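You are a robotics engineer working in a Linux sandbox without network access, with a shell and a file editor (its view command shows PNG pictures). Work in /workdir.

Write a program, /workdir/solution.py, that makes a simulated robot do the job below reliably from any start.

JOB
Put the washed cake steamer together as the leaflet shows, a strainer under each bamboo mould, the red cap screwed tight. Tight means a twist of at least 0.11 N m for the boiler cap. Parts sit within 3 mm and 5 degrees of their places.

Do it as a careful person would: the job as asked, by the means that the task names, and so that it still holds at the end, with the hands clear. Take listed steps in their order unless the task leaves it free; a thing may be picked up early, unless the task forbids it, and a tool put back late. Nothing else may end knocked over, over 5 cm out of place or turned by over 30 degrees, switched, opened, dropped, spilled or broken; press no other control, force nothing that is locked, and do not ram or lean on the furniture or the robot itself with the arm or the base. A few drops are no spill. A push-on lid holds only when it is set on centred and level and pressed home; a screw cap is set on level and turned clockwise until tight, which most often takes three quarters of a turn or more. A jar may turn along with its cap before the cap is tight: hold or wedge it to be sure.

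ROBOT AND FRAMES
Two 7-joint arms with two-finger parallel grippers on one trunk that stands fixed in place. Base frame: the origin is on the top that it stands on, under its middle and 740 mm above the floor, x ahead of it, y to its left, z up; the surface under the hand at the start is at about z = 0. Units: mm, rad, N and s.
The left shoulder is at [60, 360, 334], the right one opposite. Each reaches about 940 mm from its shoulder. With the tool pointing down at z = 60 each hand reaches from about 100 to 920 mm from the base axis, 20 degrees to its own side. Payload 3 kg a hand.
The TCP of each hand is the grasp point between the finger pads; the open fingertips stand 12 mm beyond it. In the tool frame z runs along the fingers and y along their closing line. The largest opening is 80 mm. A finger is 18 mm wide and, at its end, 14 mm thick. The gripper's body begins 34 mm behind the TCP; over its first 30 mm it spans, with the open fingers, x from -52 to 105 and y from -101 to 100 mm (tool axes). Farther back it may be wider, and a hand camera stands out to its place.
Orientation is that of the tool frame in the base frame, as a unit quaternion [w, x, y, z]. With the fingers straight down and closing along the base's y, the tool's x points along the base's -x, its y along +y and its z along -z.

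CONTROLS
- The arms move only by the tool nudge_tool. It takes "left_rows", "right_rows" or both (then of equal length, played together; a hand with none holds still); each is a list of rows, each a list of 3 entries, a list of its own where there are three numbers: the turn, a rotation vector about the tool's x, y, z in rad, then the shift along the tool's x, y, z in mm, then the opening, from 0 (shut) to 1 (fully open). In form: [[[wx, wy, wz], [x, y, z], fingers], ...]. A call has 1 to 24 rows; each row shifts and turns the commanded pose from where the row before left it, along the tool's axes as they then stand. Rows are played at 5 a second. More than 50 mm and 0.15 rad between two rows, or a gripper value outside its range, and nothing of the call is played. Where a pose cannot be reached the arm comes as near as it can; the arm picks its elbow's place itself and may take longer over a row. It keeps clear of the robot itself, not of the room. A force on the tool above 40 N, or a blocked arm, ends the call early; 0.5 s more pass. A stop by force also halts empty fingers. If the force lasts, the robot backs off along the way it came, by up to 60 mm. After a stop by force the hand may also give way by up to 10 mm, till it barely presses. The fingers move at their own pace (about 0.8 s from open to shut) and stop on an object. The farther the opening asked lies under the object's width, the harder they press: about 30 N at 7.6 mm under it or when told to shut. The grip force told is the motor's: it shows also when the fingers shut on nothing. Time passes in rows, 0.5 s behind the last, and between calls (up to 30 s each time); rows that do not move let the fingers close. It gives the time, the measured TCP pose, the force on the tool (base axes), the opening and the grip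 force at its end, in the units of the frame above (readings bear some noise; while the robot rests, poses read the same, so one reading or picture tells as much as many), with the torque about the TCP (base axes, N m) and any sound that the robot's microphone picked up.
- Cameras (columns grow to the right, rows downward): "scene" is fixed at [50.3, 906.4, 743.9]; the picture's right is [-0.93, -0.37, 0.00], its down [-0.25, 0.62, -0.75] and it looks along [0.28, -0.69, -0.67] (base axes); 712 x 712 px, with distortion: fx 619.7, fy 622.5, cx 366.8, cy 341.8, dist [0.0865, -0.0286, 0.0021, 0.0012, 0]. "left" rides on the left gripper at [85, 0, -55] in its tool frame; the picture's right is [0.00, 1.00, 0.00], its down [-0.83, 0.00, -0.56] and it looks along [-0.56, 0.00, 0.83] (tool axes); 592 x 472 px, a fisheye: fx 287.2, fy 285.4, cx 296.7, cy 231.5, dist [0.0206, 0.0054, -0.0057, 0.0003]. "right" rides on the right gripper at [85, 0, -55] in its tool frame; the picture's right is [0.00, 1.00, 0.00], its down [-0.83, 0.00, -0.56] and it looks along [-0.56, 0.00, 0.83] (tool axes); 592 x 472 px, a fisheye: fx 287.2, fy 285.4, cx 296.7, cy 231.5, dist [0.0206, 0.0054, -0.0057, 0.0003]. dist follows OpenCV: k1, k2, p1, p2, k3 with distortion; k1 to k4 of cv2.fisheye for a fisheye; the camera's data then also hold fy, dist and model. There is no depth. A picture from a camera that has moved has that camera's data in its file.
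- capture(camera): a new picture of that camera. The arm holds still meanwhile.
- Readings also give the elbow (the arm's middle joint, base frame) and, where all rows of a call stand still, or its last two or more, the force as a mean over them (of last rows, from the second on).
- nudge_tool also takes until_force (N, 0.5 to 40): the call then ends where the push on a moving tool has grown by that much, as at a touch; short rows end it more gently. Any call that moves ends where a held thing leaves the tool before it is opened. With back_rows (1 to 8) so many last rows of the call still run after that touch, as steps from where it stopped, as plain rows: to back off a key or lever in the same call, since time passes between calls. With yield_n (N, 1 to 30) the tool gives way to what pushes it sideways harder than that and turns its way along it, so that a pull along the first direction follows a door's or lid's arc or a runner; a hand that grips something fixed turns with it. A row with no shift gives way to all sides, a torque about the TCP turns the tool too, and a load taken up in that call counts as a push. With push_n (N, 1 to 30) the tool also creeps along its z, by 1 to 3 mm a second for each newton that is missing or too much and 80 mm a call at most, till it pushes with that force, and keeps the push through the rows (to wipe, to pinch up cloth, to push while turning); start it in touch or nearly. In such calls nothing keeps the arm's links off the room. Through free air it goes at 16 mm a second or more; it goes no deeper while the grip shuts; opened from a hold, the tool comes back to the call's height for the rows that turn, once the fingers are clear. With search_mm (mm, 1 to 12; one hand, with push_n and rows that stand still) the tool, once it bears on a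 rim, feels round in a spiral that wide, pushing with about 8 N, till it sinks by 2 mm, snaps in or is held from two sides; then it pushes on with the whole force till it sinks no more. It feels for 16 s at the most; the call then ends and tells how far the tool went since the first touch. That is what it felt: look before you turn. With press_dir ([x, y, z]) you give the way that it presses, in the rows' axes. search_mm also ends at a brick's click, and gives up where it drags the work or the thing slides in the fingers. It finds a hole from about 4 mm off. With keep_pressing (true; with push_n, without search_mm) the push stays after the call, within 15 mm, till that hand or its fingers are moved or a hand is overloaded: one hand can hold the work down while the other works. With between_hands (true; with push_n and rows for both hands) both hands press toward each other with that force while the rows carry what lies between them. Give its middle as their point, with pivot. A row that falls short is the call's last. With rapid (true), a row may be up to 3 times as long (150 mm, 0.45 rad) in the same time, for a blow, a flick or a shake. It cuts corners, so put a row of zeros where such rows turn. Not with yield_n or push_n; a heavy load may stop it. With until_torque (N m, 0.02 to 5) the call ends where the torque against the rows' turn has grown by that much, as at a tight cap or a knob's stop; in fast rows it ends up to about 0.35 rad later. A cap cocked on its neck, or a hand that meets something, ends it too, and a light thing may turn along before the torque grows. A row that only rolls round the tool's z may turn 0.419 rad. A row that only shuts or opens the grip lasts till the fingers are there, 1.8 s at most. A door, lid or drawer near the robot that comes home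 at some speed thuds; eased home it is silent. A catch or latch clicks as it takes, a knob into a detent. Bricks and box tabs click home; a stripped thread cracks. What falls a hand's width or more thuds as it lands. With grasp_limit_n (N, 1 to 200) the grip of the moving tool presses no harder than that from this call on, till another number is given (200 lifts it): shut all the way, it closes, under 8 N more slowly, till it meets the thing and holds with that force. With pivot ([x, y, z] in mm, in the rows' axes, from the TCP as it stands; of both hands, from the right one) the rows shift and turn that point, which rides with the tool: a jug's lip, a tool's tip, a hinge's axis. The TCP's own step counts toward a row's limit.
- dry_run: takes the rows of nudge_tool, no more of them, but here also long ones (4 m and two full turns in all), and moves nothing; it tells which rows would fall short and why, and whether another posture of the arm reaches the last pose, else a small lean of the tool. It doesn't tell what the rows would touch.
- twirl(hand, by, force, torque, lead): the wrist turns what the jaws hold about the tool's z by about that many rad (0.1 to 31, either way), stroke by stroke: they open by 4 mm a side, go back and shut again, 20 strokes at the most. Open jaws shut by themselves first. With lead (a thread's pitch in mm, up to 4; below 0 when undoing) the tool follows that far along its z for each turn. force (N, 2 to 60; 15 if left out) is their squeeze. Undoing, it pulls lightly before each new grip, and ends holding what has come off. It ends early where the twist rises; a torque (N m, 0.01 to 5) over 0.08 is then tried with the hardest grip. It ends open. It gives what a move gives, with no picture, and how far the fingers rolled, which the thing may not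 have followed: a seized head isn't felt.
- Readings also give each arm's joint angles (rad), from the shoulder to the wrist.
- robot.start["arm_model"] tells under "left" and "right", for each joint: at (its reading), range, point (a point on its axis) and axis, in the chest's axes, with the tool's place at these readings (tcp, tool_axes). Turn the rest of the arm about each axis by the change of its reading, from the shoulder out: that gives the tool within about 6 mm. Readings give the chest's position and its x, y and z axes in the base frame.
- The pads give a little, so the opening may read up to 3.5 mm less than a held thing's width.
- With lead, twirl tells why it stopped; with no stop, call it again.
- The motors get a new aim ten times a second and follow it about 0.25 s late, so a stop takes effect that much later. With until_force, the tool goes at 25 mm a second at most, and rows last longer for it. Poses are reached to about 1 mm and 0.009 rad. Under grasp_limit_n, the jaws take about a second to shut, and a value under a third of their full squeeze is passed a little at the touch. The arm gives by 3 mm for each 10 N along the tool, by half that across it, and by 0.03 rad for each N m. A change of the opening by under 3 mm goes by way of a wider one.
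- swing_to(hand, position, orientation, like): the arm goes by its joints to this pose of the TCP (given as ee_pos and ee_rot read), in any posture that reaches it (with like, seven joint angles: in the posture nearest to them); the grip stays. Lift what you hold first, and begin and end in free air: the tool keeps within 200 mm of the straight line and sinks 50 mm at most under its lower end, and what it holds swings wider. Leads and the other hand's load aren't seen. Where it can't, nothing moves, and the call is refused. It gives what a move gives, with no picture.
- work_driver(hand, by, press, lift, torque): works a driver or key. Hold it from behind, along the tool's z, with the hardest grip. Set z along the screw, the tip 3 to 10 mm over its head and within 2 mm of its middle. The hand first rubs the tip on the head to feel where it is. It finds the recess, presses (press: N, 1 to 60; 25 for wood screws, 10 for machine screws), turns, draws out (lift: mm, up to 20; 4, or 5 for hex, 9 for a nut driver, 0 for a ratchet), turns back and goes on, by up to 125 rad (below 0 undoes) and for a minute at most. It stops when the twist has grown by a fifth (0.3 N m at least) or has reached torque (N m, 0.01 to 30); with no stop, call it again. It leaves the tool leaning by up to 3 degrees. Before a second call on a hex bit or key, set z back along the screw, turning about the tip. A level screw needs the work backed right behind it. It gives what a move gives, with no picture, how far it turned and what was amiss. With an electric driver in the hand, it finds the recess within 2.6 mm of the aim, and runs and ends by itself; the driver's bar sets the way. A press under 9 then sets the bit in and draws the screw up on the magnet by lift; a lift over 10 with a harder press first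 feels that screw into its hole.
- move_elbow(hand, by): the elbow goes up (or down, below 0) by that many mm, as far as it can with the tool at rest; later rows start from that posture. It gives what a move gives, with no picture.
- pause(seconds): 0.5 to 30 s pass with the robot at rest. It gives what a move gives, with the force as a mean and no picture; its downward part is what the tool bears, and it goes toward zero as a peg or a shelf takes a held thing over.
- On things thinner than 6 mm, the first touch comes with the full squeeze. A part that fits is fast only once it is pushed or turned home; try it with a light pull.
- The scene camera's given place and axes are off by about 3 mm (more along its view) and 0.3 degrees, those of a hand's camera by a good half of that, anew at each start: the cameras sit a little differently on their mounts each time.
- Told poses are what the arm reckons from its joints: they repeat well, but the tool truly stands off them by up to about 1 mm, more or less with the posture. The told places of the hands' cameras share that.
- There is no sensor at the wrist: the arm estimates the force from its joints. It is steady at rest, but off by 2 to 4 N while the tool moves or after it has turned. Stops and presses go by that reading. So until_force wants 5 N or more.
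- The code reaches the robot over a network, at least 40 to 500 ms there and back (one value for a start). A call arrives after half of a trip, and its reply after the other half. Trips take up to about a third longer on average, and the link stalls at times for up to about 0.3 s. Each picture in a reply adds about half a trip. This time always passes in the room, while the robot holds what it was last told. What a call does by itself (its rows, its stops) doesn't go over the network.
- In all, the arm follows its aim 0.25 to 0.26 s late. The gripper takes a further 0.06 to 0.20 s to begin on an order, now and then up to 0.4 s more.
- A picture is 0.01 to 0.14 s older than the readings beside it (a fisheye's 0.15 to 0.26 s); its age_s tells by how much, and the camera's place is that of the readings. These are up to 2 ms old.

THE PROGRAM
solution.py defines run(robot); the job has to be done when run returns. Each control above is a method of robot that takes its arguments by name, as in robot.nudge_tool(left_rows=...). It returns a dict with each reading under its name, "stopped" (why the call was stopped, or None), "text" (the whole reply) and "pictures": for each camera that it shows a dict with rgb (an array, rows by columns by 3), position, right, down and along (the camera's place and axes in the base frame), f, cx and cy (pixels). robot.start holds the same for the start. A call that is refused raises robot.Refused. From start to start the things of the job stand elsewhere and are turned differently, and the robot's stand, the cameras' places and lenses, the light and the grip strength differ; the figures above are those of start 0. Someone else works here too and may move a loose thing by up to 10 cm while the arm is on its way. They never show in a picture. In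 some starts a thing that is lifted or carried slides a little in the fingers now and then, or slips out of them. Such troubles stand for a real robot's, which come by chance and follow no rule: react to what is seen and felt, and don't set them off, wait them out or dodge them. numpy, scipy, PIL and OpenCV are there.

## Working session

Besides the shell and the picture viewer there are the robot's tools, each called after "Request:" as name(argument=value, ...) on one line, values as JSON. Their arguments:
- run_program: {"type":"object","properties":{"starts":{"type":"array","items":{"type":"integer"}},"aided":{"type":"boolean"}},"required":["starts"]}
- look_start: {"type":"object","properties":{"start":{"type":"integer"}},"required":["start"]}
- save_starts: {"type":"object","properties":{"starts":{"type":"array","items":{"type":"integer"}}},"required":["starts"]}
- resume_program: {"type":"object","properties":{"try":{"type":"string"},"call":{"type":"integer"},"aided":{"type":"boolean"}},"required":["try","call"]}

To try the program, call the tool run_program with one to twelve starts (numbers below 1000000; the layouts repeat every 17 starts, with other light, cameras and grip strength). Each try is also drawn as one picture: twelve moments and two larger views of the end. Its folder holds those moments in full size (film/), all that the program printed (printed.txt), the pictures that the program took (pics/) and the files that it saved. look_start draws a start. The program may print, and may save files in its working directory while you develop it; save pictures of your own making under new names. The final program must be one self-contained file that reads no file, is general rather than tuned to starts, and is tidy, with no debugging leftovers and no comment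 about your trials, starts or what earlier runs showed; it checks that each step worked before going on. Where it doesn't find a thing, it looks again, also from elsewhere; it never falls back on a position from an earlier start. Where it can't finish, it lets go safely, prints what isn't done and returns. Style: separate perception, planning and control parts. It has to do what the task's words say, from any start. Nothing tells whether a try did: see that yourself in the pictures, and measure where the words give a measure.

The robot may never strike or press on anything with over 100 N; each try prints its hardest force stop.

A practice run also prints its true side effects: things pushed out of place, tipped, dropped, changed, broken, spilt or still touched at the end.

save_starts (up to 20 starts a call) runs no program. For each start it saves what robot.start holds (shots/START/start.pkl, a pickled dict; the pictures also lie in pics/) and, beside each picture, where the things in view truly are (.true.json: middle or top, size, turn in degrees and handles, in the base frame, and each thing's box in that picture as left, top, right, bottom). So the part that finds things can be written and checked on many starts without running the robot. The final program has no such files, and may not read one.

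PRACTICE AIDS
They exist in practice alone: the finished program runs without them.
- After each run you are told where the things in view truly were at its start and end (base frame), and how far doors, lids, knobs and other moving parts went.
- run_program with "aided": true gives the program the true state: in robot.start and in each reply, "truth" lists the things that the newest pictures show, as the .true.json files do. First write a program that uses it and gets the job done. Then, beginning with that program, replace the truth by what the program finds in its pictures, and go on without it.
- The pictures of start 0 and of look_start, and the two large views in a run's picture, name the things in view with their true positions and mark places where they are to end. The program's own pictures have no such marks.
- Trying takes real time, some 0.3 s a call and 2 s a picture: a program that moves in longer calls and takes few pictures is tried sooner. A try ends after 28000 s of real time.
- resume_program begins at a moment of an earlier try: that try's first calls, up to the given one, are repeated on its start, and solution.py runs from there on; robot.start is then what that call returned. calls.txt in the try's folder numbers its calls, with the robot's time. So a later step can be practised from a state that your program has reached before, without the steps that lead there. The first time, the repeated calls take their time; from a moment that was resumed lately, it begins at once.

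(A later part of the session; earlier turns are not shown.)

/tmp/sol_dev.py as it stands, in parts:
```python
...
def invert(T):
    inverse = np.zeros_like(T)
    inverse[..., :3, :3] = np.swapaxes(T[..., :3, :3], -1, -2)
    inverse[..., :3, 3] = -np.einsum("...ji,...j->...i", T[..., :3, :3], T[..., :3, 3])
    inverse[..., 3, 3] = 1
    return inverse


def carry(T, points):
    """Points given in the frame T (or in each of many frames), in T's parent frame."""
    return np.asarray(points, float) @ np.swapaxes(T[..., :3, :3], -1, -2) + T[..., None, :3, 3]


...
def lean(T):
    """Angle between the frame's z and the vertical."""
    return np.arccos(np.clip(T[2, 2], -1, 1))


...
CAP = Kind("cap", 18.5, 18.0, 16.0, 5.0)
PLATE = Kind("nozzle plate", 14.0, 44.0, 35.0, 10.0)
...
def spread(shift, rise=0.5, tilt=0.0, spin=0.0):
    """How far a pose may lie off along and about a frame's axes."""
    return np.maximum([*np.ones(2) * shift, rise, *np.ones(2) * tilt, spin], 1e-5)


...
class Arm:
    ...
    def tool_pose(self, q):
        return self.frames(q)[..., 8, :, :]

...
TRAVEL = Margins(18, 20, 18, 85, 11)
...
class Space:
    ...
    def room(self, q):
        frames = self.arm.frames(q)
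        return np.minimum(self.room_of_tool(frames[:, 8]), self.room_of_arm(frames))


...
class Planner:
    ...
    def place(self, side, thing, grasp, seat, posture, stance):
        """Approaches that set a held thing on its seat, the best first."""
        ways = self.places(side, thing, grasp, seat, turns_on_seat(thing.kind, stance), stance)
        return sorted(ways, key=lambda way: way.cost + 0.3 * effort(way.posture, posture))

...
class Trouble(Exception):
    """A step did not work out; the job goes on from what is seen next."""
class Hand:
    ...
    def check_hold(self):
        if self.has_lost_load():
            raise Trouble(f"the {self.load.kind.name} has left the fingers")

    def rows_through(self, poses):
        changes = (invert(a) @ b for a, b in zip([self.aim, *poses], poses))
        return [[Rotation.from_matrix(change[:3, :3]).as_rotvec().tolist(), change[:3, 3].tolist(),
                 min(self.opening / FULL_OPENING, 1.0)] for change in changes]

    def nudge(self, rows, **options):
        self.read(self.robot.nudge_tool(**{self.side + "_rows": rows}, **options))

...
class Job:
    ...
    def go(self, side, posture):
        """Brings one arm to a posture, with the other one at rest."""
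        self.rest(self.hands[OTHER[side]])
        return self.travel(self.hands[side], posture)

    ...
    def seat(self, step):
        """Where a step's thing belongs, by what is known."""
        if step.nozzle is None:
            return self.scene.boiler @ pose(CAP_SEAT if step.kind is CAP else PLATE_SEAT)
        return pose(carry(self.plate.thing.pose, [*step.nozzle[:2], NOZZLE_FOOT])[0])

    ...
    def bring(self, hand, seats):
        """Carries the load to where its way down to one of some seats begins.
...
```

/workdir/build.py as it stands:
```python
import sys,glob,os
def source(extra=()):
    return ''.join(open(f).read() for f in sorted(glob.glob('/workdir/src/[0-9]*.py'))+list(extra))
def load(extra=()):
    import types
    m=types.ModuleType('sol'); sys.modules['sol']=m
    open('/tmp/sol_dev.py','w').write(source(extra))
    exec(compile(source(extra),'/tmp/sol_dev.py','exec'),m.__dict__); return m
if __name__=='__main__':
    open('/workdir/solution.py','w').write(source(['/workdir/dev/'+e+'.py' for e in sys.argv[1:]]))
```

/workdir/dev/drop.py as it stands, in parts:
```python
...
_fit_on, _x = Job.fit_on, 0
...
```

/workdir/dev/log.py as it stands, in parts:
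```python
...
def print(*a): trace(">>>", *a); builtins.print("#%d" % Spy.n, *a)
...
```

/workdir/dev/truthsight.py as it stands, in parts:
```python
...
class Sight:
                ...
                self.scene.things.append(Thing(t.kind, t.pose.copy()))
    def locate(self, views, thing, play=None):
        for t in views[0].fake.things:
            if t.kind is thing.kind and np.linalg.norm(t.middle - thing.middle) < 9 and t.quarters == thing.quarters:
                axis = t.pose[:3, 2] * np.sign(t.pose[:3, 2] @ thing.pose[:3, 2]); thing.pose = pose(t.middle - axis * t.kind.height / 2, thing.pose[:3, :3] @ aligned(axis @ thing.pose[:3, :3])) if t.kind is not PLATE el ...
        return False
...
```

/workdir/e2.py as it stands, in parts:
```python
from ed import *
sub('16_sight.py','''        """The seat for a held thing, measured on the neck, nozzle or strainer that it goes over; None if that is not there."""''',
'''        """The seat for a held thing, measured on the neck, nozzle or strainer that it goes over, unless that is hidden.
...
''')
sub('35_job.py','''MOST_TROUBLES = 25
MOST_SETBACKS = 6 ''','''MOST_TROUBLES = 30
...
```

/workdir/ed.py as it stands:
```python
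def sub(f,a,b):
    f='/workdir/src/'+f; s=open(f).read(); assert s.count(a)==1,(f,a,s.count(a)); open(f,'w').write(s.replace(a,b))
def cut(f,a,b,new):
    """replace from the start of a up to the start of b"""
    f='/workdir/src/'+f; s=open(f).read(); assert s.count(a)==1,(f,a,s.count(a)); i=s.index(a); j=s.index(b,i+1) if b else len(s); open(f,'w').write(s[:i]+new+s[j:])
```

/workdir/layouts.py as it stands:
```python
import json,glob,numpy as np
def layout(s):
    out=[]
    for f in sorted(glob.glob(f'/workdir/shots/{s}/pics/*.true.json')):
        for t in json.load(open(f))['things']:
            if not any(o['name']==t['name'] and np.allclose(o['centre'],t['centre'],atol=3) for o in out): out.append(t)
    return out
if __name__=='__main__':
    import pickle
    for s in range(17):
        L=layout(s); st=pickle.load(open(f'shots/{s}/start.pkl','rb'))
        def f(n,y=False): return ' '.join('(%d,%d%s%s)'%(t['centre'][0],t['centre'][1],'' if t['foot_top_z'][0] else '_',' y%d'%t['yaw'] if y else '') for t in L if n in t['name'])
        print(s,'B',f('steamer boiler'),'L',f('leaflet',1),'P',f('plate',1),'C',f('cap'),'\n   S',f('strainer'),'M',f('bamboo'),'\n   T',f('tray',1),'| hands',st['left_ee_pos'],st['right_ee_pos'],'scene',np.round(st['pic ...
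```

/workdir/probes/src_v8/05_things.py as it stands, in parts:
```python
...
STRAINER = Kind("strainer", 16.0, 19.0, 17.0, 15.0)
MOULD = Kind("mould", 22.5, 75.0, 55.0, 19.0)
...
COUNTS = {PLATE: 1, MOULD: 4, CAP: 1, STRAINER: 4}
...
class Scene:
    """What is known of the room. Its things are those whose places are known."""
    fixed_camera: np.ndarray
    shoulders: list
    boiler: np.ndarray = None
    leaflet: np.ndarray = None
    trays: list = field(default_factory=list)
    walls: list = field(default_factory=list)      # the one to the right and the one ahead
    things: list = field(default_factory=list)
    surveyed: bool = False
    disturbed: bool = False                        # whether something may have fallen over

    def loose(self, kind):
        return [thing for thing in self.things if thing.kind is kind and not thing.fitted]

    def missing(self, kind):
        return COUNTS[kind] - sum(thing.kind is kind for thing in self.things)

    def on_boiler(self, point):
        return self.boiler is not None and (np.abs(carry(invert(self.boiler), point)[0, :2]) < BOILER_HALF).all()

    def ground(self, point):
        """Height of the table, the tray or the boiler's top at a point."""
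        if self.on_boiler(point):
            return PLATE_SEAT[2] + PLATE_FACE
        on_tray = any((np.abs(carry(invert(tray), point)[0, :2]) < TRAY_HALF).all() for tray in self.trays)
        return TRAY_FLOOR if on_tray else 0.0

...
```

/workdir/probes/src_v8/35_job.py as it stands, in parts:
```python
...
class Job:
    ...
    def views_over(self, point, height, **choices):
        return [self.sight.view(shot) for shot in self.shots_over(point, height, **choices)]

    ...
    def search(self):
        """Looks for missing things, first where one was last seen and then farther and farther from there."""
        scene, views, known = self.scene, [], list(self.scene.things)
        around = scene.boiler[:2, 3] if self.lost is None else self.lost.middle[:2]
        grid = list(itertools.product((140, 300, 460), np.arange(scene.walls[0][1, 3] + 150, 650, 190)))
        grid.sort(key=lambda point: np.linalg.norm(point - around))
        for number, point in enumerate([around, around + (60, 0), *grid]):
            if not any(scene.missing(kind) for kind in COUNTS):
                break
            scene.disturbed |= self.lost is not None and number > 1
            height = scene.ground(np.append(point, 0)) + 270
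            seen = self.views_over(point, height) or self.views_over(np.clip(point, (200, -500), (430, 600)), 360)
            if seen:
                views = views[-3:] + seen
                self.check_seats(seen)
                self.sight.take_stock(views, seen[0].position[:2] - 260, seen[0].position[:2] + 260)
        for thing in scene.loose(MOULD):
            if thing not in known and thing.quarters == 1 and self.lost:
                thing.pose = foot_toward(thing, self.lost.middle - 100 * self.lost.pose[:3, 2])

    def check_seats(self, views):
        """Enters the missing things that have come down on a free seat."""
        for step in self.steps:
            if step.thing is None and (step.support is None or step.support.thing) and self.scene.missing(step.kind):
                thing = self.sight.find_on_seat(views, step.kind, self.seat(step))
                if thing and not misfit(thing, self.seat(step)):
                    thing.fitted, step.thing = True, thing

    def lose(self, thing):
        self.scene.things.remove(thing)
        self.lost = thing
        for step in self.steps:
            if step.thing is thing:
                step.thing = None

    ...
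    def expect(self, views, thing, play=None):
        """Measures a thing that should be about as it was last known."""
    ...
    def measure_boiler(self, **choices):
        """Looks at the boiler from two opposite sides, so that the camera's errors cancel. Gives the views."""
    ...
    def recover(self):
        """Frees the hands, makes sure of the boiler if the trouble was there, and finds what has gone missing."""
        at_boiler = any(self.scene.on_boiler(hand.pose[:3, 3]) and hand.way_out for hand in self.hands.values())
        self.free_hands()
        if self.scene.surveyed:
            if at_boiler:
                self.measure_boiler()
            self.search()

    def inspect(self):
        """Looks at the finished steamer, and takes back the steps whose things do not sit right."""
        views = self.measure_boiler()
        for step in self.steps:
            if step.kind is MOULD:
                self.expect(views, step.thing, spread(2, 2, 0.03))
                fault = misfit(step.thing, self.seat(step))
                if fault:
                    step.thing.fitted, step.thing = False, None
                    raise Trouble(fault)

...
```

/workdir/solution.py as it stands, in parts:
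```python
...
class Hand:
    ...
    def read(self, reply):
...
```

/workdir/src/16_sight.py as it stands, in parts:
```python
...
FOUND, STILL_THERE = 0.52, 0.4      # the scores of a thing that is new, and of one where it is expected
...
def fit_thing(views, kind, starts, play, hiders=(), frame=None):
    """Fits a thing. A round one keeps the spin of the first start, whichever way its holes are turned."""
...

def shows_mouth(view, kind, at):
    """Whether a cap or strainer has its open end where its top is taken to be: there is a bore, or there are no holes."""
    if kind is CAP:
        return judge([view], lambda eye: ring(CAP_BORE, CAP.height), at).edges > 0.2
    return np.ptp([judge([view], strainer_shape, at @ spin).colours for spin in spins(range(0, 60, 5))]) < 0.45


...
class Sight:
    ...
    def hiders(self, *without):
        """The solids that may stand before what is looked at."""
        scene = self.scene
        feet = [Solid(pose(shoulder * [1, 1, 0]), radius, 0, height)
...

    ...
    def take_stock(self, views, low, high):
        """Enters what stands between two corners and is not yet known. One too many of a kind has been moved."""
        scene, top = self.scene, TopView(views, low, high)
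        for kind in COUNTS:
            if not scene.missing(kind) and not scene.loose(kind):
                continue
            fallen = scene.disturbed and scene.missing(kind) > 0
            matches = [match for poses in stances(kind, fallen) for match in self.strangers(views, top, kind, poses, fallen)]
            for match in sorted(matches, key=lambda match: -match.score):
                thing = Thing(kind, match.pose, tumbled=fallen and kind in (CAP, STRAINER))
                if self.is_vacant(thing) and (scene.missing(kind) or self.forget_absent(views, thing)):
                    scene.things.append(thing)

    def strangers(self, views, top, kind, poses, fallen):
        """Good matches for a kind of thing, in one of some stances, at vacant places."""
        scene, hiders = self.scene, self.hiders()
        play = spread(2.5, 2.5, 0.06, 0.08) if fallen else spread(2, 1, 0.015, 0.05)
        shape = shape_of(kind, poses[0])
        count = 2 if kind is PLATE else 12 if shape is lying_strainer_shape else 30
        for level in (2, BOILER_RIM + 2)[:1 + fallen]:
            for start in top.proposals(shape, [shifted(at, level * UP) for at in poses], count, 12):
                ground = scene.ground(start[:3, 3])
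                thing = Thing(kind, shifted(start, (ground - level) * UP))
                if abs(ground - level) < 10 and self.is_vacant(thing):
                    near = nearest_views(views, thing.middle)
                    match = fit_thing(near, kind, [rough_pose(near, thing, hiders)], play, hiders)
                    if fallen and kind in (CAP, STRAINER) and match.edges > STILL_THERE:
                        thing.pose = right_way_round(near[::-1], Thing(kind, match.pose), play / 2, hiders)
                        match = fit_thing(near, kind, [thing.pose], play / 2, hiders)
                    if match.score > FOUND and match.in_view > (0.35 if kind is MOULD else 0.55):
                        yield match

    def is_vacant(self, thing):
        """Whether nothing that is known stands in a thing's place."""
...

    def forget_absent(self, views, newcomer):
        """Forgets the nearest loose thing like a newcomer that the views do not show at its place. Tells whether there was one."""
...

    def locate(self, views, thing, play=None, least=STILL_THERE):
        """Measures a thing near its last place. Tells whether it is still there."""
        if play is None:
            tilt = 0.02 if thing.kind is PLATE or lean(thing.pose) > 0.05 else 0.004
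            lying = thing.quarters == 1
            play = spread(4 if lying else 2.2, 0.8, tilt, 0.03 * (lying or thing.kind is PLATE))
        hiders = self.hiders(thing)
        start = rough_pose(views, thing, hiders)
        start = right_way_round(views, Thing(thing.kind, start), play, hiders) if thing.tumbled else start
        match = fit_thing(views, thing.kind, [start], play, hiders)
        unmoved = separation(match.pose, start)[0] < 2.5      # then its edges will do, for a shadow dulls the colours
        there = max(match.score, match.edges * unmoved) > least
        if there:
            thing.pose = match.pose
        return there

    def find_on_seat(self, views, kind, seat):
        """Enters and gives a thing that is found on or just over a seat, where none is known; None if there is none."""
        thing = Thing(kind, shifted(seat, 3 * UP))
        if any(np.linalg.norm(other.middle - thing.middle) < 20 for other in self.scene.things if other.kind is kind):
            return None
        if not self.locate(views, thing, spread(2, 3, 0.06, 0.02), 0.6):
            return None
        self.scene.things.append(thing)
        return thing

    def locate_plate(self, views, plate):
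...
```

```bash
cd /workdir; export OMP_NUM_THREADS=1 OPENBLAS_NUM_THREADS=1; python3 - <<'E'
from ed import *
sub('05_things.py','''    things: list = field(default_factory=list)
    surveyed''','''    things: list = field(default_factory=list)
    mirages: list = field(default_factory=list)    # fallen things that were made out from afar and were not there
    surveyed''')
sub('05_things.py','''    def on_boiler(self, point):''','''    def is_complete(self):
        return not any(self.missing(kind) for kind in COUNTS)

    def is_mirage(self, thing):
        return any(other.kind is thing.kind and other.quarters % 2 == thing.quarters % 2
                   and np.linalg.norm(other.middle - thing.middle) < 12 for other in self.mirages)

    def on_boiler(self, point):''')
sub('16_sight.py','''                if self.is_vacant(thing) and (scene.missing(kind) or self.forget_absent(views, thing)):
                    scene.things.append(thing)''','''                if not self.is_vacant(thing) or scene.is_mirage(thing):
                    continue
                if scene.missing(kind) or self.forget_absent(views, thing):
                    scene.things.append(thing)''')
sub('16_sight.py','''                    if match.score > FOUND and match.in_view > (0.35 if kind is MOULD else 0.55):''','''                    if match.score > FOUND and is_well_seen(kind, match):''')
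sub('16_sight.py','''def shows_mouth(''','''def is_well_seen(kind, match):
    return match.in_view > (0.35 if kind is MOULD else 0.55)


def shows_mouth(''')
sub('16_sight.py','''    def locate(self, views, thing, play=None, least=STILL_THERE):''','''    def locate(self, views, thing, play=None):''')
sub('16_sight.py','''match.edges * unmoved) > least''','''match.edges * unmoved) > STILL_THERE''')
sub('16_sight.py','''        if not self.locate(views, thing, spread(2, 3, 0.06, 0.02), 0.6):
            return None
        self.scene.things.append(thing)
        return thing
''','''        match = fit_thing(views, kind, [thing.pose], spread(2, 3, 0.06, 0.02), self.hiders())
        if match.score < 0.6 or not is_well_seen(kind, match):
            return None
        thing.pose = match.pose
        self.scene.things.append(thing)
        return thing

    def is_gone(self, views, thing):
        """Whether the views show a thing's place well, and not the thing."""
        match = fit_thing(views, thing.kind, [thing.pose], spread(2, 1, 0.02), self.hiders(thing))
        return match.score < FOUND and is_well_seen(thing.kind, match)
''')
cut('35_job.py','''        grid = list(itertools.product((140''','''        for thing in scene.loose(MOULD):''','''        grid = np.array(list(itertools.product((140, 300, 460), np.arange(scene.walls[0][1, 3] + 150, 650, 190))))
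        grid += self.planner.rng.uniform(-25, 25, grid.shape)       # so that no search repeats the one before
        grid = grid[np.argsort(np.linalg.norm(grid - around, axis=1))]
        for number, point in enumerate([around, around + (60, 0), *grid]):
            if scene.is_complete():
                break
            scene.disturbed |= self.lost is not None and number > 1
            height = scene.ground(np.append(point, 0)) + 270
            seen = self.views_over(point, height) or self.views_over(np.clip(point, (200, -500), (430, 600)), 360)
            if seen:
                views = views[-3:] + seen
                self.check_seats(seen)
                self.sight.take_stock(views, seen[0].position[:2] - 260, seen[0].position[:2] + 260)
        if not scene.is_complete():
            scene.mirages.clear()
''')
sub('35_job.py','''        self.lost = thing
        for step''','''        self.scene.mirages += [thing] * thing.tumbled
        self.lost = thing
        for step''')
sub('35_job.py','''        """Frees the hands, makes sure of the boiler if the trouble was there, and finds what has gone missing."""''','''        """Frees the hands, makes sure of the steamer if the trouble was there, and finds what has gone missing."""''')
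sub('35_job.py','''            if at_boiler:
                self.measure_boiler()
            self.search()''','''            if at_boiler and self.scene.is_complete():
                self.inspect()
            elif at_boiler:
                self.measure_boiler()
            self.search()''')
cut('35_job.py','''        """Looks at the finished steamer''','''                self.expect(views, step.thing, spread(2, 2, 0.03))''','''        """Looks at the steamer, and takes back the steps whose things are gone or do not sit right."""
        views = self.measure_boiler()
        for step in self.steps:
            if step.thing and step.kind is STRAINER and self.sight.is_gone(views, step.thing):
                self.lose(step.thing)
                raise Trouble("a strainer is no longer on its nozzle")
            if step.thing and step.kind is MOULD:
''')
E
cat dev/truthsight.py; sed -n 1,200p fake.py
```

```text
# ---------------------------------------------------------------- stand-in for perception with the kinematic fake
class Sight:
    def __init__(self, scene): self.scene = scene
    def view(self, shot):
        class V: pass
        v = V(); v.fake = shot.picture["fake"]; v.position = carry(shot.tool, HAND_CAMERA)[0]; v.tool = shot.tool; return v
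    def calibrate(self, *a): pass
    def survey(self, views, o):
        sc, f = self.scene, views[0].fake
        sc.boiler, sc.leaflet, sc.trays, sc.walls = f.boiler, f.leaflet, f.trays, f.walls
    def take_stock(self, views, low, high):
        for t in views[0].fake.things:
            if self.scene.missing(t.kind) and (t.middle[:2] > low).all() and (t.middle[:2] < high).all() and not any(np.linalg.norm(o.middle - t.middle) < 15 for o in self.scene.things):
                self.scene.things.append(Thing(t.kind, t.pose.copy()))
    def locate(self, views, thing, play=None):
        for t in views[0].fake.things:
            if t.kind is thing.kind and np.linalg.norm(t.middle - thing.middle) < 9 and t.quarters == thing.quarters:
                axis = t.pose[:3, 2] * np.sign(t.pose[:3, 2] @ thing.pose[:3, 2]); thing.pose = pose(t.middle - axis * t.kind.height / 2, thing.pose[:3, :3] @ aligned(axis @ thing.pose[:3, :3])) if t.kind is not PLATE else t.pose.copy(); return True
        return False
    def find_on_seat(self, *a): return None
    def locate_plate(self, *a): return True
    def locate_boiler(self, *a): return True
    def in_hand(self, view, kind, grasp): return grasp
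    def locate_seat(self, views, thing, guess, support): return guess
View = told_place = lambda *a: None
"""A kinematic stand-in for the robot, to test planning and the control flow."""
import build,pickle,sys,time,numpy as np
from layouts import layout
import os
S=build.load(['/workdir/dev/truthsight.py']+['/workdir/dev/drop.py']*('DROP' in os.environ)); globals().update({k:v for k,v in S.__dict__.items() if not k.startswith('__')})
KINDS={"boiler cap":CAP,"nozzle plate":PLATE,"steam strainer":STRAINER,"bamboo mould":MOULD}
EXTRA={0:[(54,96)],2:[(113,232)]}
class Fake:
    class Refused(Exception): pass
    def __init__(s,n,drops=0.0,seed=0):
        s.start=st=pickle.load(open(f'shots/{n}/start.pkl','rb')); s.rng=np.random.default_rng(seed); s.drops=drops
        s.arms={h:Arm(h,st['arm_model'][h],np.array(st['chest position'])) for h in OTHER}
        s.q={h:s.arms[h].from_reading(st[h+'_joint angles']) for h in OTHER}; s.w={h:80.0 for h in OTHER}
        s.aim={h:s.arms[h].tool_pose(s.q[h]) for h in OTHER}
        s.held={h:None for h in OTHER}; s.calls=s.pics=s.turned=0; s.things=[]; s.trays=[]
        for t in layout(n):
            c,y=t['centre'],np.radians(t['yaw'])
            if 'steamer boiler' in t['name']: s.boiler=pose([c[0],c[1],0],turn_z(y))
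            elif 'leaflet' in t['name']: s.leaflet=pose([c[0],c[1],0],turn_z(y+np.pi/2))@pose([-96.5,0,0])
            elif 'tray' in t['name']: s.trays.append(pose([c[0],c[1],0],turn_z(y+np.pi/2)))
            elif t['name'] in KINDS: s.things.append(Thing(KINDS[t['name']],pose([*c[:2],t['foot_top_z'][0]],turn_z(y))))
        by=s.boiler[1,3]; s.walls=[pose([0,by-560,0],turn_z(-np.pi/2)),pose([797,0,0])]
        if len(s.trays)<2: s.trays.append(pose([350,by+320,0]))
        more=list(EXTRA.get(n,[]))+[(470,by+150)]
        while sum(t.kind is STRAINER for t in s.things)<4: s.things.append(Thing(STRAINER,pose([*more.pop(0),0])))
        s.scene=Scene(np.array(st['pictures']['scene']['position']),[],s.boiler,s.leaflet,s.trays,s.walls,s.things,True)
        st.update(s.reply())
        for p in st['pictures'].values(): p['fake']=s
    def reply(s,stopped=None,**more):
        r=dict(stopped=stopped,text=stopped or '',**more); s.calls+=1
        for h in OTHER:
            T=s.arms[h].tool_pose(s.q[h]); x,y,z,w=Rotation.from_matrix(T[:3,:3]).as_quat()
            r.update({h+'_ee_pos':T[:3,3],h+'_ee_rot':[w,x,y,z],h+'_joint angles':s.arms[h].to_reading(s.q[h]),h+'_width':s.w[h]})
            if s.held[h]: s.held[h][0].pose=T@s.held[h][1]
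        return r
    def swing_to(s,hand,position,orientation,like):
        if s.held[hand] and s.held[hand][0].kind is not PLATE and s.rng.random()<s.drops:
            t=s.held[hand][0]; at=t.middle; s.held[hand]=None; s.w[hand]=0; q=s.rng.integers(1,2+(t.kind is not MOULD))
            for _ in range(200):
                p=at+s.rng.normal(0,45,3); t.pose=pose([p[0],p[1],s.scene.ground(p)],turn_z(s.rng.uniform(0,6.3)))@tipped(t.kind,q*np.pi/2)
                ends=np.array([t.pose[:3,3]+t.pose[:3,2]*k*t.kind.height for k in (0.2,0.5,0.8)])
                feet=[Solid(pose([60,y,0]),75,0,300) for y in (-360,360)]
                if not s.scene.on_boiler(p) and min(o.distance(ends).min() for o in solids_in(s.scene,t)+feet)>t.kind.radius: break
            print('    drop',t.kind.name,np.round(t.middle),q); s.drops/=3
            return s.reply('the thing left')
        s.q[hand]=s.arms[hand].from_reading(like); s.aim[hand]=s.arms[hand].tool_pose(s.q[hand]); return s.reply()
    def dry_run(s,**kw): return dict(text='every row is in reach')
    def floor(s,t):
        if s.scene.on_boiler(t.middle): return {CAP:109,PLATE:86.5}.get(t.kind,99.5)
        return s.scene.ground(t.middle)
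    def nudge_tool(s,until_force=None,**kw):
        h='left' if 'left_rows' in kw else 'right'; rows=kw[h+'_rows']; assert 1<=len(rows)<=24
        for r in rows:
            assert np.linalg.norm(r[1])<=50 and np.linalg.norm(r[0])<=0.15 and 0<=r[2]<=1,r
            s.aim[h]=s.aim[h]@pose(r[1],turn(r[0])); s.q[h]=s.arms[h].track(s.q[h],[s.aim[h]]*2)[0][-1]; T=s.arms[h].tool_pose(s.q[h])
            if r[2]>0.1:
                if s.held[h]:
                    t=s.held[h][0]
                    if lean(t.pose)>0.05: print('    let go',t.kind.name,'at lean %.0f'%np.degrees(lean(t.pose)),'tool lean %.0f'%(180-np.degrees(lean(T))))
                    t.pose=settled(t,s.floor(t))
                s.held[h]=None; s.w[h]=r[2]*80
            elif not s.held[h]:
                near=[t for t in s.things if solids_of(t)[-5 if t.kind is PLATE else 0].distance(T[None,:3,3])[0]<8]
                s.w[h]=span(near[0].kind,invert(near[0].pose)@T)-1 if near else 0
                if near:
                    at=invert(T)@near[0].pose; s.held[h]=(near[0],pose(rotation=turn(np.cross(at[:3,2],unit(at[:3,2]*([0,1,0] if is_endwise(invert(at)) else [1,0,1])))))@at)
            s.reply(); s.calls-=1
            if until_force and s.held[h]:
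                t=s.held[h][0]; low=t.middle[2]-(tipped(t.kind,lean(t.pose))@[0,0,t.kind.height/2,1])[2]
                if low<s.floor(t)+1.2: s.aim[h]=T; return s.reply('the force on the tool changed by as much as was asked')
        return s.reply()
    def twirl(s,hand,by,**kw):
        r=min(by,max(14-s.turned,0.03)); s.turned+=r
        s.aim[hand]=shifted(s.aim[hand],-r/2*UP); s.q[hand]=s.arms[hand].track(s.q[hand],[s.aim[hand]]*2)[0][-1]
        cap=[t for t in s.things if t.kind is CAP][0]; cap.pose=shifted(cap.pose,-r/2*UP)
        return s.reply('the twist at the wrist rose to the torque asked for' if r<by else None,**{'fingers rolled':r})
    def capture(s,camera):
        s.pics+=1; return dict(pictures={camera:dict(fake=s)})
if __name__=='__main__':
    for n in map(int,sys.argv[2:]):
        f=Fake(n%17,float(sys.argv[1]),n); t0=time.time(); job=Job(f); job.run()
        print(n,'done',[int(st.thing is not None) for st in job.steps],'calls',f.calls,'pics',f.pics,'%.0fs'%(time.time()-t0),flush=True)
```

```bash
cd /workdir; grep -l "left the fingers" runs/*/printed.txt; for f in $(grep -l "left the fingers" runs/0{12,13,14,15,17,18,19,20,21,22}*/trace.txt); do echo == $f; grep -B2 "left the fingers" $f | cut -c1-260; done
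```

```text
runs/012_start26/printed.txt
runs/016_start70/printed.txt
runs/016_start71/printed.txt
runs/016_start73/printed.txt
runs/016_start74/printed.txt
runs/016_start76/printed.txt
runs/016_start77/printed.txt
runs/018_start82/printed.txt
runs/018_start89/printed.txt
runs/022_start98/printed.txt
runs/022_start99/printed.txt
runs/023_start105/printed.txt
runs/023_start106/printed.txt
runs/023_start107/printed.txt
runs/023_start108/printed.txt
== runs/018_start82/trace.txt
  #79 t261 take/back_out/move nudge r 5 rows  [414.0, 367.7, 82.1] w27.5 F[-1.0, -2.3, -3.1] 
  #80 t263 take/back_out/move nudge r 7 rows  [413.3, 369.1, 141.3] w0.0 F[-0.6, 0.7, -0.7] stopped in row 7 (right hand): the held thing left the tool; the commanded pose is now the measured one
>>> Trouble: the nozzle plate has left the fingers
== runs/018_start89/trace.txt
  #283 t638 take/back_out/move nudge l 5 rows  [197.8, -234.7, 103.7] w44.9 F[-0.7, 0.3, 0.2] 
  #284 t640 take/back_out/move nudge l 8 rows  [202.8, -230.9, 112.3] w0.0 F[-0.2, -0.4, -0.5] stopped in row 3 (left hand): the held thing left the tool; the commanded pose is now the measured one
>>> Trouble: the mould has left the fingers
== runs/022_start98/trace.txt
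      in_hand strainer [ 213.9 -103.9  105.5] lean 3.1 moved [-2.  -0.4  2.9] e0.19 c0.13 v0.95 s0.17 
  #180 t464 bring/go/travel swing l dq0.373 [216.4, -103.9, 121.4] w0.0 F[1.1, -1.0, -1.0] stopped (left hand): the held thing left the tool; the commanded pose is now the measured one
>>> Trouble: the strainer has left the fingers
== runs/022_start99/trace.txt
  #240 t578 take/grip/set_fingers nudge r 1 rows  [467.1, -330.0, 58.2] w43.8 F[-1.0, 1.8, 1.2] 
  #241 t580 take/back_out/move nudge r 5 rows  [466.0, -330.3, 103.2] w0.0 F[0.5, 1.3, -0.8] stopped in row 5 (right hand): the held thing left the tool; the commanded pose is now the measured one
>>> Trouble: the mould has left the fingersgrep: runs/012*/trace.txt: No such file or directory
grep: runs/013*/trace.txt: No such file or directory
grep: runs/019*/trace.txt: No such file or directory
grep: runs/020*/trace.txt: No such file or directory
```

```bash
cd /workdir; export OMP_NUM_THREADS=1 OPENBLAS_NUM_THREADS=1; sed -i 's/    def find_on_seat(self, \*a): return None/    def find_on_seat(self, *a): return None\n    def is_gone(self, *a): return False/' dev/truthsight.py; (timeout 500 python3 fake.py 0.1 3 20 > my/o0.txt 2>&1 &); timeout 500 python3 fake.py 0.1 5 28 > my/o1.txt 2>&1; sleep 15; cat my/o0.txt my/o1.txt
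```

```text
    drop cap [ 371. -496.   18.] 1
Trouble: the cap has left the fingers
Trouble: no way to grip the cap
Trouble: no way to grip the cap
Trouble: no way to grip the cap
Trouble: no way to grip the cap
Trouble: no way to grip the cap
Trouble: no way to grip the cap
Trouble: no way to grip the cap
Trouble: no way to grip the cap
Not done: cap not fitted, nozzle plate not fitted, strainer not fitted, strainer not fitted, strainer not fitted, strainer not fitted, mould not fitted, mould not fitted, mould not fitted, mould not fitted, cap not tight
3 done [0, 0, 0, 0, 0, 0, 0, 0, 0, 0] calls 29 pics 9 58s
    drop strainer [369. 315.  20.] 1
Trouble: the strainer has left the fingers
    let go strainer at lean 23 tool lean 51
The steamer is put together.
5 done [1, 1, 1, 1, 1, 1, 1, 1, 1, 1] calls 222 pics 102 19s
    drop strainer [260. 322.  16.] 1
Trouble: the strainer has left the fingers
    let go strainer at lean 15 tool lean 29
The steamer is put together.
28 done [1, 1, 1, 1, 1, 1, 1, 1, 1, 1] calls 240 pics 103 26s
```

```bash
cd /workdir; export OMP_NUM_THREADS=1 OPENBLAS_NUM_THREADS=1; cat my/o0.txt | tail -5; python3 - <<'E'
from layouts import layout
for t in layout(3): print(t['name'],t['centre'],t['yaw'])
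E
cat t_right3.py | head -60
```

```text
Trouble: no way to grip the cap
Trouble: no way to grip the cap
Trouble: no way to grip the cap
Not done: cap not fitted, nozzle plate not fitted, strainer not fitted, strainer not fitted, strainer not fitted, strainer not fitted, mould not fitted, mould not fitted, mould not fitted, mould not fitted, cap not tight
3 done [0, 0, 0, 0, 0, 0, 0, 0, 0, 0] calls 29 pics 9 58s
nozzle plate [348.0, 392.0, 26.0] 173.0
steam strainer [180.0, 117.0, 10.0] -149.0
bamboo mould [346.0, -200.0, 42.0] 138.0
steam strainer [268.0, 285.0, 14.0] -92.0
bamboo mould [493.0, -387.0, 42.0] 100.0
steam strainer [450.0, 228.0, 14.0] 77.0
bamboo mould [169.0, -43.0, 38.0] 74.0
steam strainer [280.0, 560.0, 10.0] 38.0
bamboo mould [303.0, -345.0, 42.0] 111.0
boiler cap [407.0, -422.0, 13.0] -96.0
steamer leaflet [645.0, 72.0, 133.0] -89.0
steamer boiler [335.0, 25.0, 57.0] -90.0
mould tray [355.0, -295.0, 7.0] -90.0
import sys; A=sys.argv
from t_right import *
for kind in (STRAINER,MOULD,CAP):
  R=[]
  for n in range(102):
    f,j,t,mine=setup(n,kind,1,n); P=j.planner; L=settled(mine,j.scene.ground(mine.middle))
    side='left' if mine.middle[1]>-100 else 'right'; d=np.arctan2(L[1,2],L[0,2])
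    w=P.space(side,opening_for(kind),WORK,mine); ax=L[:3,2]
    def room(w,T): return w.room_of_tool(np.array(T)).max()>0
    at=L[:3,3]+ax*kind.grip
    now=room(w,[mine.pose@g.grasp for g in righting_grips(mine)])
    lo=-8 if kind is not MOULD else -6
    near=room(w,[pose(at,downward(d+np.pi,np.radians(p))) for p in (-6,-16,-29)]+[pose(at,downward(d,np.radians(p))) for p in (24,39,46)])
    anyp=room(w,[pose(mine.middle+ax*o,downward(d+y,np.radians(p))) for p in (-29,-16,0,16,32,46) for y in (0,np.pi) for o in ((-25,0,25) if kind is MOULD else (0,))])
    roll=room(w,[pose(mine.middle+ax*o,turn(ax*r)@downward(d+y,np.radians(p))) for p in (-29,-16,0,16,32,46) for y in (0,np.pi) for r in (-.3,-.15,0,.15,.3) for o in ((-25,0,25) if kind is MOULD else (0,))])
    skew=room(w,[pose(mine.middle+ax*o,downward(d+y+r,np.radians(p))) for p in (-29,-16,0,16,32,46) for y in (0,np.pi) for r in (-.3,-.15,0,.15,.3) for o in ((-25,0,25) if kind is MOULD else (0,))])
    w2=P.space(side,min(80,kind.height+13),WORK,mine)
    ends=room(w2,[pose(mine.middle+UP*(kind.radius-5),downward(d+y,np.radians(p))) for p in (-29,-16,0,16,32,46) for y in (np.pi/2,-np.pi/2)])
    R.append([now,near,anyp,roll,skew,ends,anyp or ends])
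  print(kind.name,'now near any roll skew ends any|ends',np.mean(R,0)*100)
```

```bash
cd /workdir; sleep 60; pgrep -fa fake.py; tail -n +12 my/o0.txt
```

```text
3 done [0, 0, 0, 0, 0, 0, 0, 0, 0, 0] calls 29 pics 9 58s
    drop strainer [ 61. 138.  16.] 1
Trouble: the strainer has left the fingers
    let go strainer at lean 90 tool lean 16
    let go strainer at lean 29 tool lean 29
The steamer is put together.
20 done [1, 1, 1, 1, 1, 1, 1, 1, 1, 1] calls 239 pics 108 16s
```

```bash
cd /workdir; export OMP_NUM_THREADS=1 OPENBLAS_NUM_THREADS=1; python3 - <<'E'
import pickle
L=pickle.load(open('runs/023_start105/log.pkl','rb')); print(L[0][3]['pictures']['scene']['position'])
E
cat > dev/drop2.py <<'E'


# ---------------------------------------------------------------- development only: lets things fall from where they are carried
_tilted_fit_on = Job.fit_on
def _drop2_fit_on(self, hand, step):
    if abs(self.scene.fixed_camera[0] - CAM105) < 0.2: return _tilted_fit_on(self, hand, step)
    if '_plan' not in self.__dict__:
        rng = self._rng = np.random.default_rng(int(abs(self.scene.fixed_camera.sum()) * 10))
        self._plan = {self.steps[k]: rng.choice(['lift', 'mid', 'over'], p=[0.35, 0.4, 0.25]) for k in (rng.integers(0, 2), rng.integers(2, 6), rng.integers(6, 10))}
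    mode = self._plan.pop(step, None)
    if mode is None: return _fit_on(self, hand, step)
    thing = hand.load
    if step.kind is CAP and mode == 'over': mode = 'mid'
    if step.kind is PLATE: mode = 'lift'
    if mode == 'over': self.bring(hand, [self.seat(step)])
    if mode == 'mid':
        way = self.planner.place(hand.side, thing, hand.grasp, self.seat(step), hand.posture, hand.stance)[0]
        space = self.planner.space(hand.side, hand.width, TRAVEL, thing, hand.grasp)
        for share in (0.4, 0.3, 0.2, 0.1):
            q = hand.posture + share * (way.posture - hand.posture)
            at = hand.arm.tool_pose(q)
            if space.room(q[None])[0] > 0 and np.abs(carry(invert(self.scene.boiler), at[:3, 3])[0, 1]) > 120 and self.go(hand.side, q): break
    print("DROP", mode, thing.kind.name, thing.middle, np.degrees(lean(thing.pose)))
    hand.opening = hand.width + 6; hand.nudge(hand.rows_through([hand.aim] * 3)); hand.opening = 0; hand.nudge(hand.rows_through([hand.aim]))
    hand.check_hold()
    return _fit_on(self, hand, step)
Job.fit_on = _drop2_fit_on
E
cat build.py
```

```text
[  62.  1054.2  432.5]
import sys,glob,os
def source(extra=()):
    return ''.join(open(f).read() for f in sorted(glob.glob('/workdir/src/[0-9]*.py'))+list(extra))
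def load(extra=()):
    import types
    m=types.ModuleType('sol'); sys.modules['sol']=m
    open('/tmp/sol_dev.py','w').write(source(extra))
    exec(compile(source(extra),'/tmp/sol_dev.py','exec'),m.__dict__); return m
if __name__=='__main__':
    open('/workdir/solution.py','w').write(source(['/workdir/dev/'+e+'.py' for e in sys.argv[1:]]))
```

```bash
cd /workdir; sed -i 's/CAM105/62.0/' dev/drop2.py; python3 build.py log drop drop2; python3 -c "import ast;ast.parse(open('solution.py').read())"
```

```text
(no output)
```

Request:
run_program(starts=[105,109,110,111,112], aided=true)

```text
start 105: the program ran to its end; ended at 942 s after 472 calls; force stops 0; side effects: none; picture: runs/024_start105/film.png
truly, at the start (base frame, mm): nozzle plate middle [348.0, 392.0, 26.0], turned 173.0 degrees; steam strainer middle [180.0, 117.0, 10.0], turned -149.0 degrees; bamboo mould middle [346.0, -200.0, 42.0], turned 138.0 degrees; steam strainer middle [268.0, 285.0, 14.0], turned -92.0 degrees; bamboo mould middle [493.0, -387.0, 42.0], turned 100.0 degrees; steam strainer middle [450.0, 228.0, 14.0], turned 77.0 degrees; bamboo mould middle [169.0, -43.0, 38.0], turned 74.0 degrees; steam strainer middle [280.0, 560.0, 10.0], turned 38.0 degrees; bamboo mould middle [303.0, -345.0, 42.0], turned 111.0 degrees; boiler cap middle [407.0, -422.0, 13.0], turned -96.0 degrees; steamer leaflet middle [645.0, 72.0, 133.0], turned -89.0 degrees; mould tray middle [355.0, -295.0, 7.0], turned -90.0 degrees; steamer boiler middle [335.0, 25.0, 57.0], turned -90.0 degrees
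truly, at the end (base frame, mm): nozzle plate middle [334.0, 58.0, 109.0], turned 89.0 degrees; bamboo mould middle [291.0, 0.0, 138.0], turned -177.0 degrees; bamboo mould middle [373.0, 0.0, 138.0], turned -159.0 degrees; steam strainer middle [374.0, 0.0, 110.0], turned -99.0 degrees; bamboo mould middle [292.0, 117.0, 138.0], turned 22.0 degrees; steam strainer middle [291.0, 0.0, 110.0], turned -104.0 degrees; bamboo mould middle [377.0, 115.0, 138.0], turned 178.0 degrees; boiler cap middle [331.0, -77.0, 111.0], turned 29.0 degrees
#34 DROP cap [ 470.4 -250.3  153.7] 100.0
#36 Trouble: the cap has left the fingers
#151 DROP strainer [389.5 360.   96.5] 85.0
#153 Trouble: the strainer has left the fingers
#317 Trouble: the mould has left the fingers
#334 DROP mould [ 430.  -389.7   84.5] 85.0
#336 Trouble: the mould has left the fingers
#472 The steamer is put together.
cpu 232 s

start 109: the program ran to its end; ended at 883 s after 419 calls; force stops 0; side effects: none; picture: runs/024_start109/film.png
truly, at the start (base frame, mm): nozzle plate middle [420.0, 145.0, 26.0], turned -90.0 degrees; steam strainer middle [115.0, 143.0, 10.0], turned 176.0 degrees; bamboo mould middle [311.0, -509.0, 42.0], turned -82.0 degrees; steam strainer middle [297.0, 136.0, 14.0], turned 144.0 degrees; bamboo mould middle [445.0, -417.0, 42.0], turned -127.0 degrees; steam strainer middle [217.0, 46.0, 14.0], turned -5.0 degrees; bamboo mould middle [139.0, -165.0, 38.0], turned -36.0 degrees; steam strainer middle [506.0, -107.0, 10.0], turned -68.0 degrees; bamboo mould middle [416.0, -642.0, 42.0], turned -158.0 degrees; boiler cap middle [470.0, -240.0, 9.0], turned -134.0 degrees; steamer leaflet middle [660.0, -149.0, 133.0], turned -94.0 degrees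; steamer boiler middle [335.0, -175.0, 57.0], turned -90.0 degrees; mould tray middle [341.0, -527.0, 7.0], turned -89.0 degrees; nozzle tray middle [355.0, 145.0, 7.0], turned -90.0 degrees
truly, at the end (base frame, mm): nozzle plate middle [334.0, -141.0, 109.0], turned -90.0 degrees; bamboo mould middle [377.0, -83.0, 138.0], turned -29.0 degrees; steam strainer middle [292.0, -198.0, 110.0], turned 24.0 degrees; bamboo mould middle [377.0, -199.0, 138.0], turned -90.0 degrees; bamboo mould middle [292.0, -82.0, 138.0], turned 44.0 degrees; steam strainer middle [376.0, -199.0, 110.0], turned -113.0 degrees; bamboo mould middle [292.0, -198.0, 138.0], turned 104.0 degrees; boiler cap middle [334.0, -276.0, 111.0], turned -147.0 degrees
truly, parts that move: hall door lever turns from 0 (shut) to 40 (open) degrees: -0 at the start, -0 to -0 on the way, -0 at the end
#30 Trouble: the cap is no longer where it was
#94 DROP lift nozzle plate [420.7 145.8 132.2] 0.23499300028477016
#96 Trouble: the nozzle plate has left the fingers
#163 DROP mid strainer [297.2 136.2 119.1] 0.3301093884532009
#165 Trouble: the strainer has left the fingers
#334 DROP lift mould [ 148.  -142.2  141. ] 0.8003257980716297
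#336 Trouble: the mould has left the fingers
#419 The steamer is put together.
cpu 203 s

start 110: the program ran to its end; ended at 860 s after 426 calls; force stops 0; side effects: none; picture: runs/024_start110/film.png
truly, at the start (base frame, mm): nozzle plate middle [420.0, 345.0, 26.0], turned -90.0 degrees; steam strainer middle [308.0, 426.0, 14.0], turned 78.0 degrees; bamboo mould middle [479.0, -293.0, 42.0], turned -53.0 degrees; steam strainer middle [255.0, 338.0, 14.0], turned 139.0 degrees; bamboo mould middle [483.0, -414.0, 42.0], turned -172.0 degrees; steam strainer middle [122.0, 116.0, 10.0], turned -95.0 degrees; bamboo mould middle [323.0, -311.0, 42.0], turned 92.0 degrees; steam strainer middle [486.0, 84.0, 10.0], turned -20.0 degrees; bamboo mould middle [319.0, -416.0, 42.0], turned 42.0 degrees; boiler cap middle [254.0, -203.0, 13.0], turned -120.0 degrees; steamer leaflet middle [662.0, 18.0, 133.0], turned -91.0 degrees; steamer boiler middle [335.0, 25.0, 57.0], turned -90.0 degrees; mould tray middle [337.0, -300.0, 7.0], turned -94.0 degrees
truly, at the end (base frame, mm): nozzle plate middle [333.0, 59.0, 109.0], turned -91.0 degrees; steam strainer middle [290.0, 1.0, 110.0], turned -102.0 degrees; bamboo mould middle [290.0, 1.0, 138.0], turned 7.0 degrees; bamboo mould middle [375.0, -1.0, 138.0], turned -101.0 degrees; bamboo mould middle [376.0, 116.0, 138.0], turned -96.0 degrees; steam strainer middle [375.0, 0.0, 110.0], turned 26.0 degrees; bamboo mould middle [292.0, 119.0, 138.0], turned -90.0 degrees; boiler cap middle [332.0, -75.0, 111.0], turned -90.0 degrees
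#75 DROP lift nozzle plate [419.3 345.3 129.7] 0.3469727254027783
#77 Trouble: the nozzle plate has left the fingers
#178 DROP lift strainer [300.2 333.5 118.5] 0.3564071612288931
#180 Trouble: the strainer has left the fingers
#244 Trouble: the mould has left the fingers
#319 DROP over mould [360.7  97.1 196.9] 0.05100290438897978
#321 Trouble: the mould has left the fingers
#426 The steamer is put together.
cpu 187 s

start 111: the program ran to its end; ended at 670 s after 235 calls; force stops 0; side effects: none; picture: runs/024_start111/film.png
truly, at the start (base frame, mm): nozzle plate middle [420.0, 245.0, 26.0], turned -90.0 degrees; steam strainer middle [240.0, 110.0, 14.0], turned 150.0 degrees; bamboo mould middle [210.0, -279.0, 42.0], turned -171.0 degrees; steam strainer middle [95.0, -17.0, 10.0], turned -78.0 degrees; bamboo mould middle [473.0, -425.0, 42.0], turned 147.0 degrees; steam strainer middle [499.0, -98.0, 10.0], turned -65.0 degrees; bamboo mould middle [474.0, -174.0, 38.0], turned 171.0 degrees; steam strainer middle [176.0, -32.0, 10.0], turned -53.0 degrees; bamboo mould middle [332.0, -485.0, 42.0], turned -93.0 degrees; boiler cap middle [160.0, -113.0, 9.0], turned -30.0 degrees; steamer leaflet middle [660.0, -96.0, 133.0], turned -94.0 degrees; mould tray middle [328.0, -405.0, 7.0], turned -89.0 degrees; steamer boiler middle [335.0, -75.0, 57.0], turned -90.0 degrees
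truly, at the end (base frame, mm): nozzle plate middle [335.0, -40.0, 109.0], turned -91.0 degrees; steam strainer middle [310.0, -55.0, 114.0], turned -81.0 degrees; bamboo mould middle [210.0, -279.0, 42.0], turned -171.0 degrees; steam strainer middle [377.0, 17.0, 110.0], turned -34.0 degrees; bamboo mould middle [473.0, -425.0, 42.0], turned 147.0 degrees; steam strainer middle [376.0, -99.0, 110.0], turned -28.0 degrees; bamboo mould middle [474.0, -174.0, 38.0], turned 171.0 degrees; steam strainer middle [291.0, -98.0, 110.0], turned -53.0 degrees; bamboo mould middle [332.0, -485.0, 42.0], turned -93.0 degrees; boiler cap middle [332.0, -175.0, 111.0], turned -15.0 degrees
#31 DROP mid cap [ 198.6 -133.1  124.1] 0.35052741928936143
#33 Trouble: the cap has left the fingers
#151 DROP over strainer [288.1 -72.1 169. ] 0.08858597878596866
#153 Trouble: the strainer has left the fingers
#159 Trouble: the strainer is no longer where it was
#182 Trouble: the strainer is no longer where it was
#234 Trouble: no way to grip the strainer
#234 Trouble: no way to grip the strainer
#234 Trouble: no way to grip the strainer
#234 Trouble: no way to grip the strainer
#234 Trouble: no way to grip the strainer
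#234 Trouble: no way to grip the strainer
#234 Trouble: no way to grip the strainer
#234 Trouble: no way to grip the strainer
#234 Trouble: no way to grip the strainer
#235 Not done: strainer not fitted, mould not fitted, mould not fitted, mould not fitted, mould not fitted
cpu 300 s

start 112: the program ran to its end; ended at 800 s after 389 calls; force stops 0; side effects: none; picture: runs/024_start112/film.png
truly, at the start (base frame, mm): nozzle plate middle [418.0, 309.0, 26.0], turned 179.0 degrees; steam strainer middle [129.0, 180.0, 10.0], turned 168.0 degrees; bamboo mould middle [232.0, -191.0, 42.0], turned 151.0 degrees; steam strainer middle [272.0, 478.0, 14.0], turned -78.0 degrees; bamboo mould middle [452.0, -422.0, 42.0], turned -145.0 degrees; steam strainer middle [413.0, 427.0, 14.0], turned -101.0 degrees; bamboo mould middle [496.0, -63.0, 38.0], turned 108.0 degrees; steam strainer middle [240.0, 261.0, 14.0], turned -54.0 degrees; bamboo mould middle [200.0, -273.0, 42.0], turned -48.0 degrees; boiler cap middle [246.0, -409.0, 13.0], turned -69.0 degrees; steamer leaflet middle [651.0, 2.0, 133.0], turned -91.0 degrees; mould tray middle [337.0, -302.0, 7.0], turned -95.0 degrees; steamer boiler middle [335.0, 25.0, 57.0], turned -90.0 degrees; nozzle tray middle [355.0, 345.0, 7.0], turned -90.0 degrees
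truly, at the end (base frame, mm): nozzle plate middle [334.0, 59.0, 109.0], turned -91.0 degrees; steam strainer middle [375.0, 1.0, 110.0], turned 164.0 degrees; bamboo mould middle [292.0, 2.0, 138.0], turned 98.0 degrees; bamboo mould middle [377.0, 116.0, 138.0], turned -101.0 degrees; steam strainer middle [293.0, 118.0, 110.0], turned -131.0 degrees; bamboo mould middle [293.0, 118.0, 138.0], turned 114.0 degrees; steam strainer middle [291.0, 2.0, 110.0], turned -77.0 degrees; bamboo mould middle [375.0, 1.0, 138.0], turned -109.0 degrees; boiler cap middle [332.0, -75.0, 111.0], turned 109.0 degrees
truly, parts that move: hall door lever turns from 0 (shut) to 40 (open) degrees: -0 at the start, -0 to -0 on the way, -0 at the end
#29 DROP lift cap [ 287.9 -418.9  116.2] 0.27998165473768827
#31 Trouble: the cap has left the fingers
#59 Trouble: the cap sits 3 mm high, 1 mm aside and leans by 1 degrees
#112 Trouble: the nozzle plate has left the fingers
#210 DROP mid strainer [265.1 245.2 118.4] 0.12178700041685986
#212 Trouble: the strainer has left the fingers
#301 DROP lift mould [ 452.2 -422.8  147.3] 0.15323945299414446
#303 Trouble: the mould has left the fingers
#389 The steamer is put together.
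cpu 205 s
```

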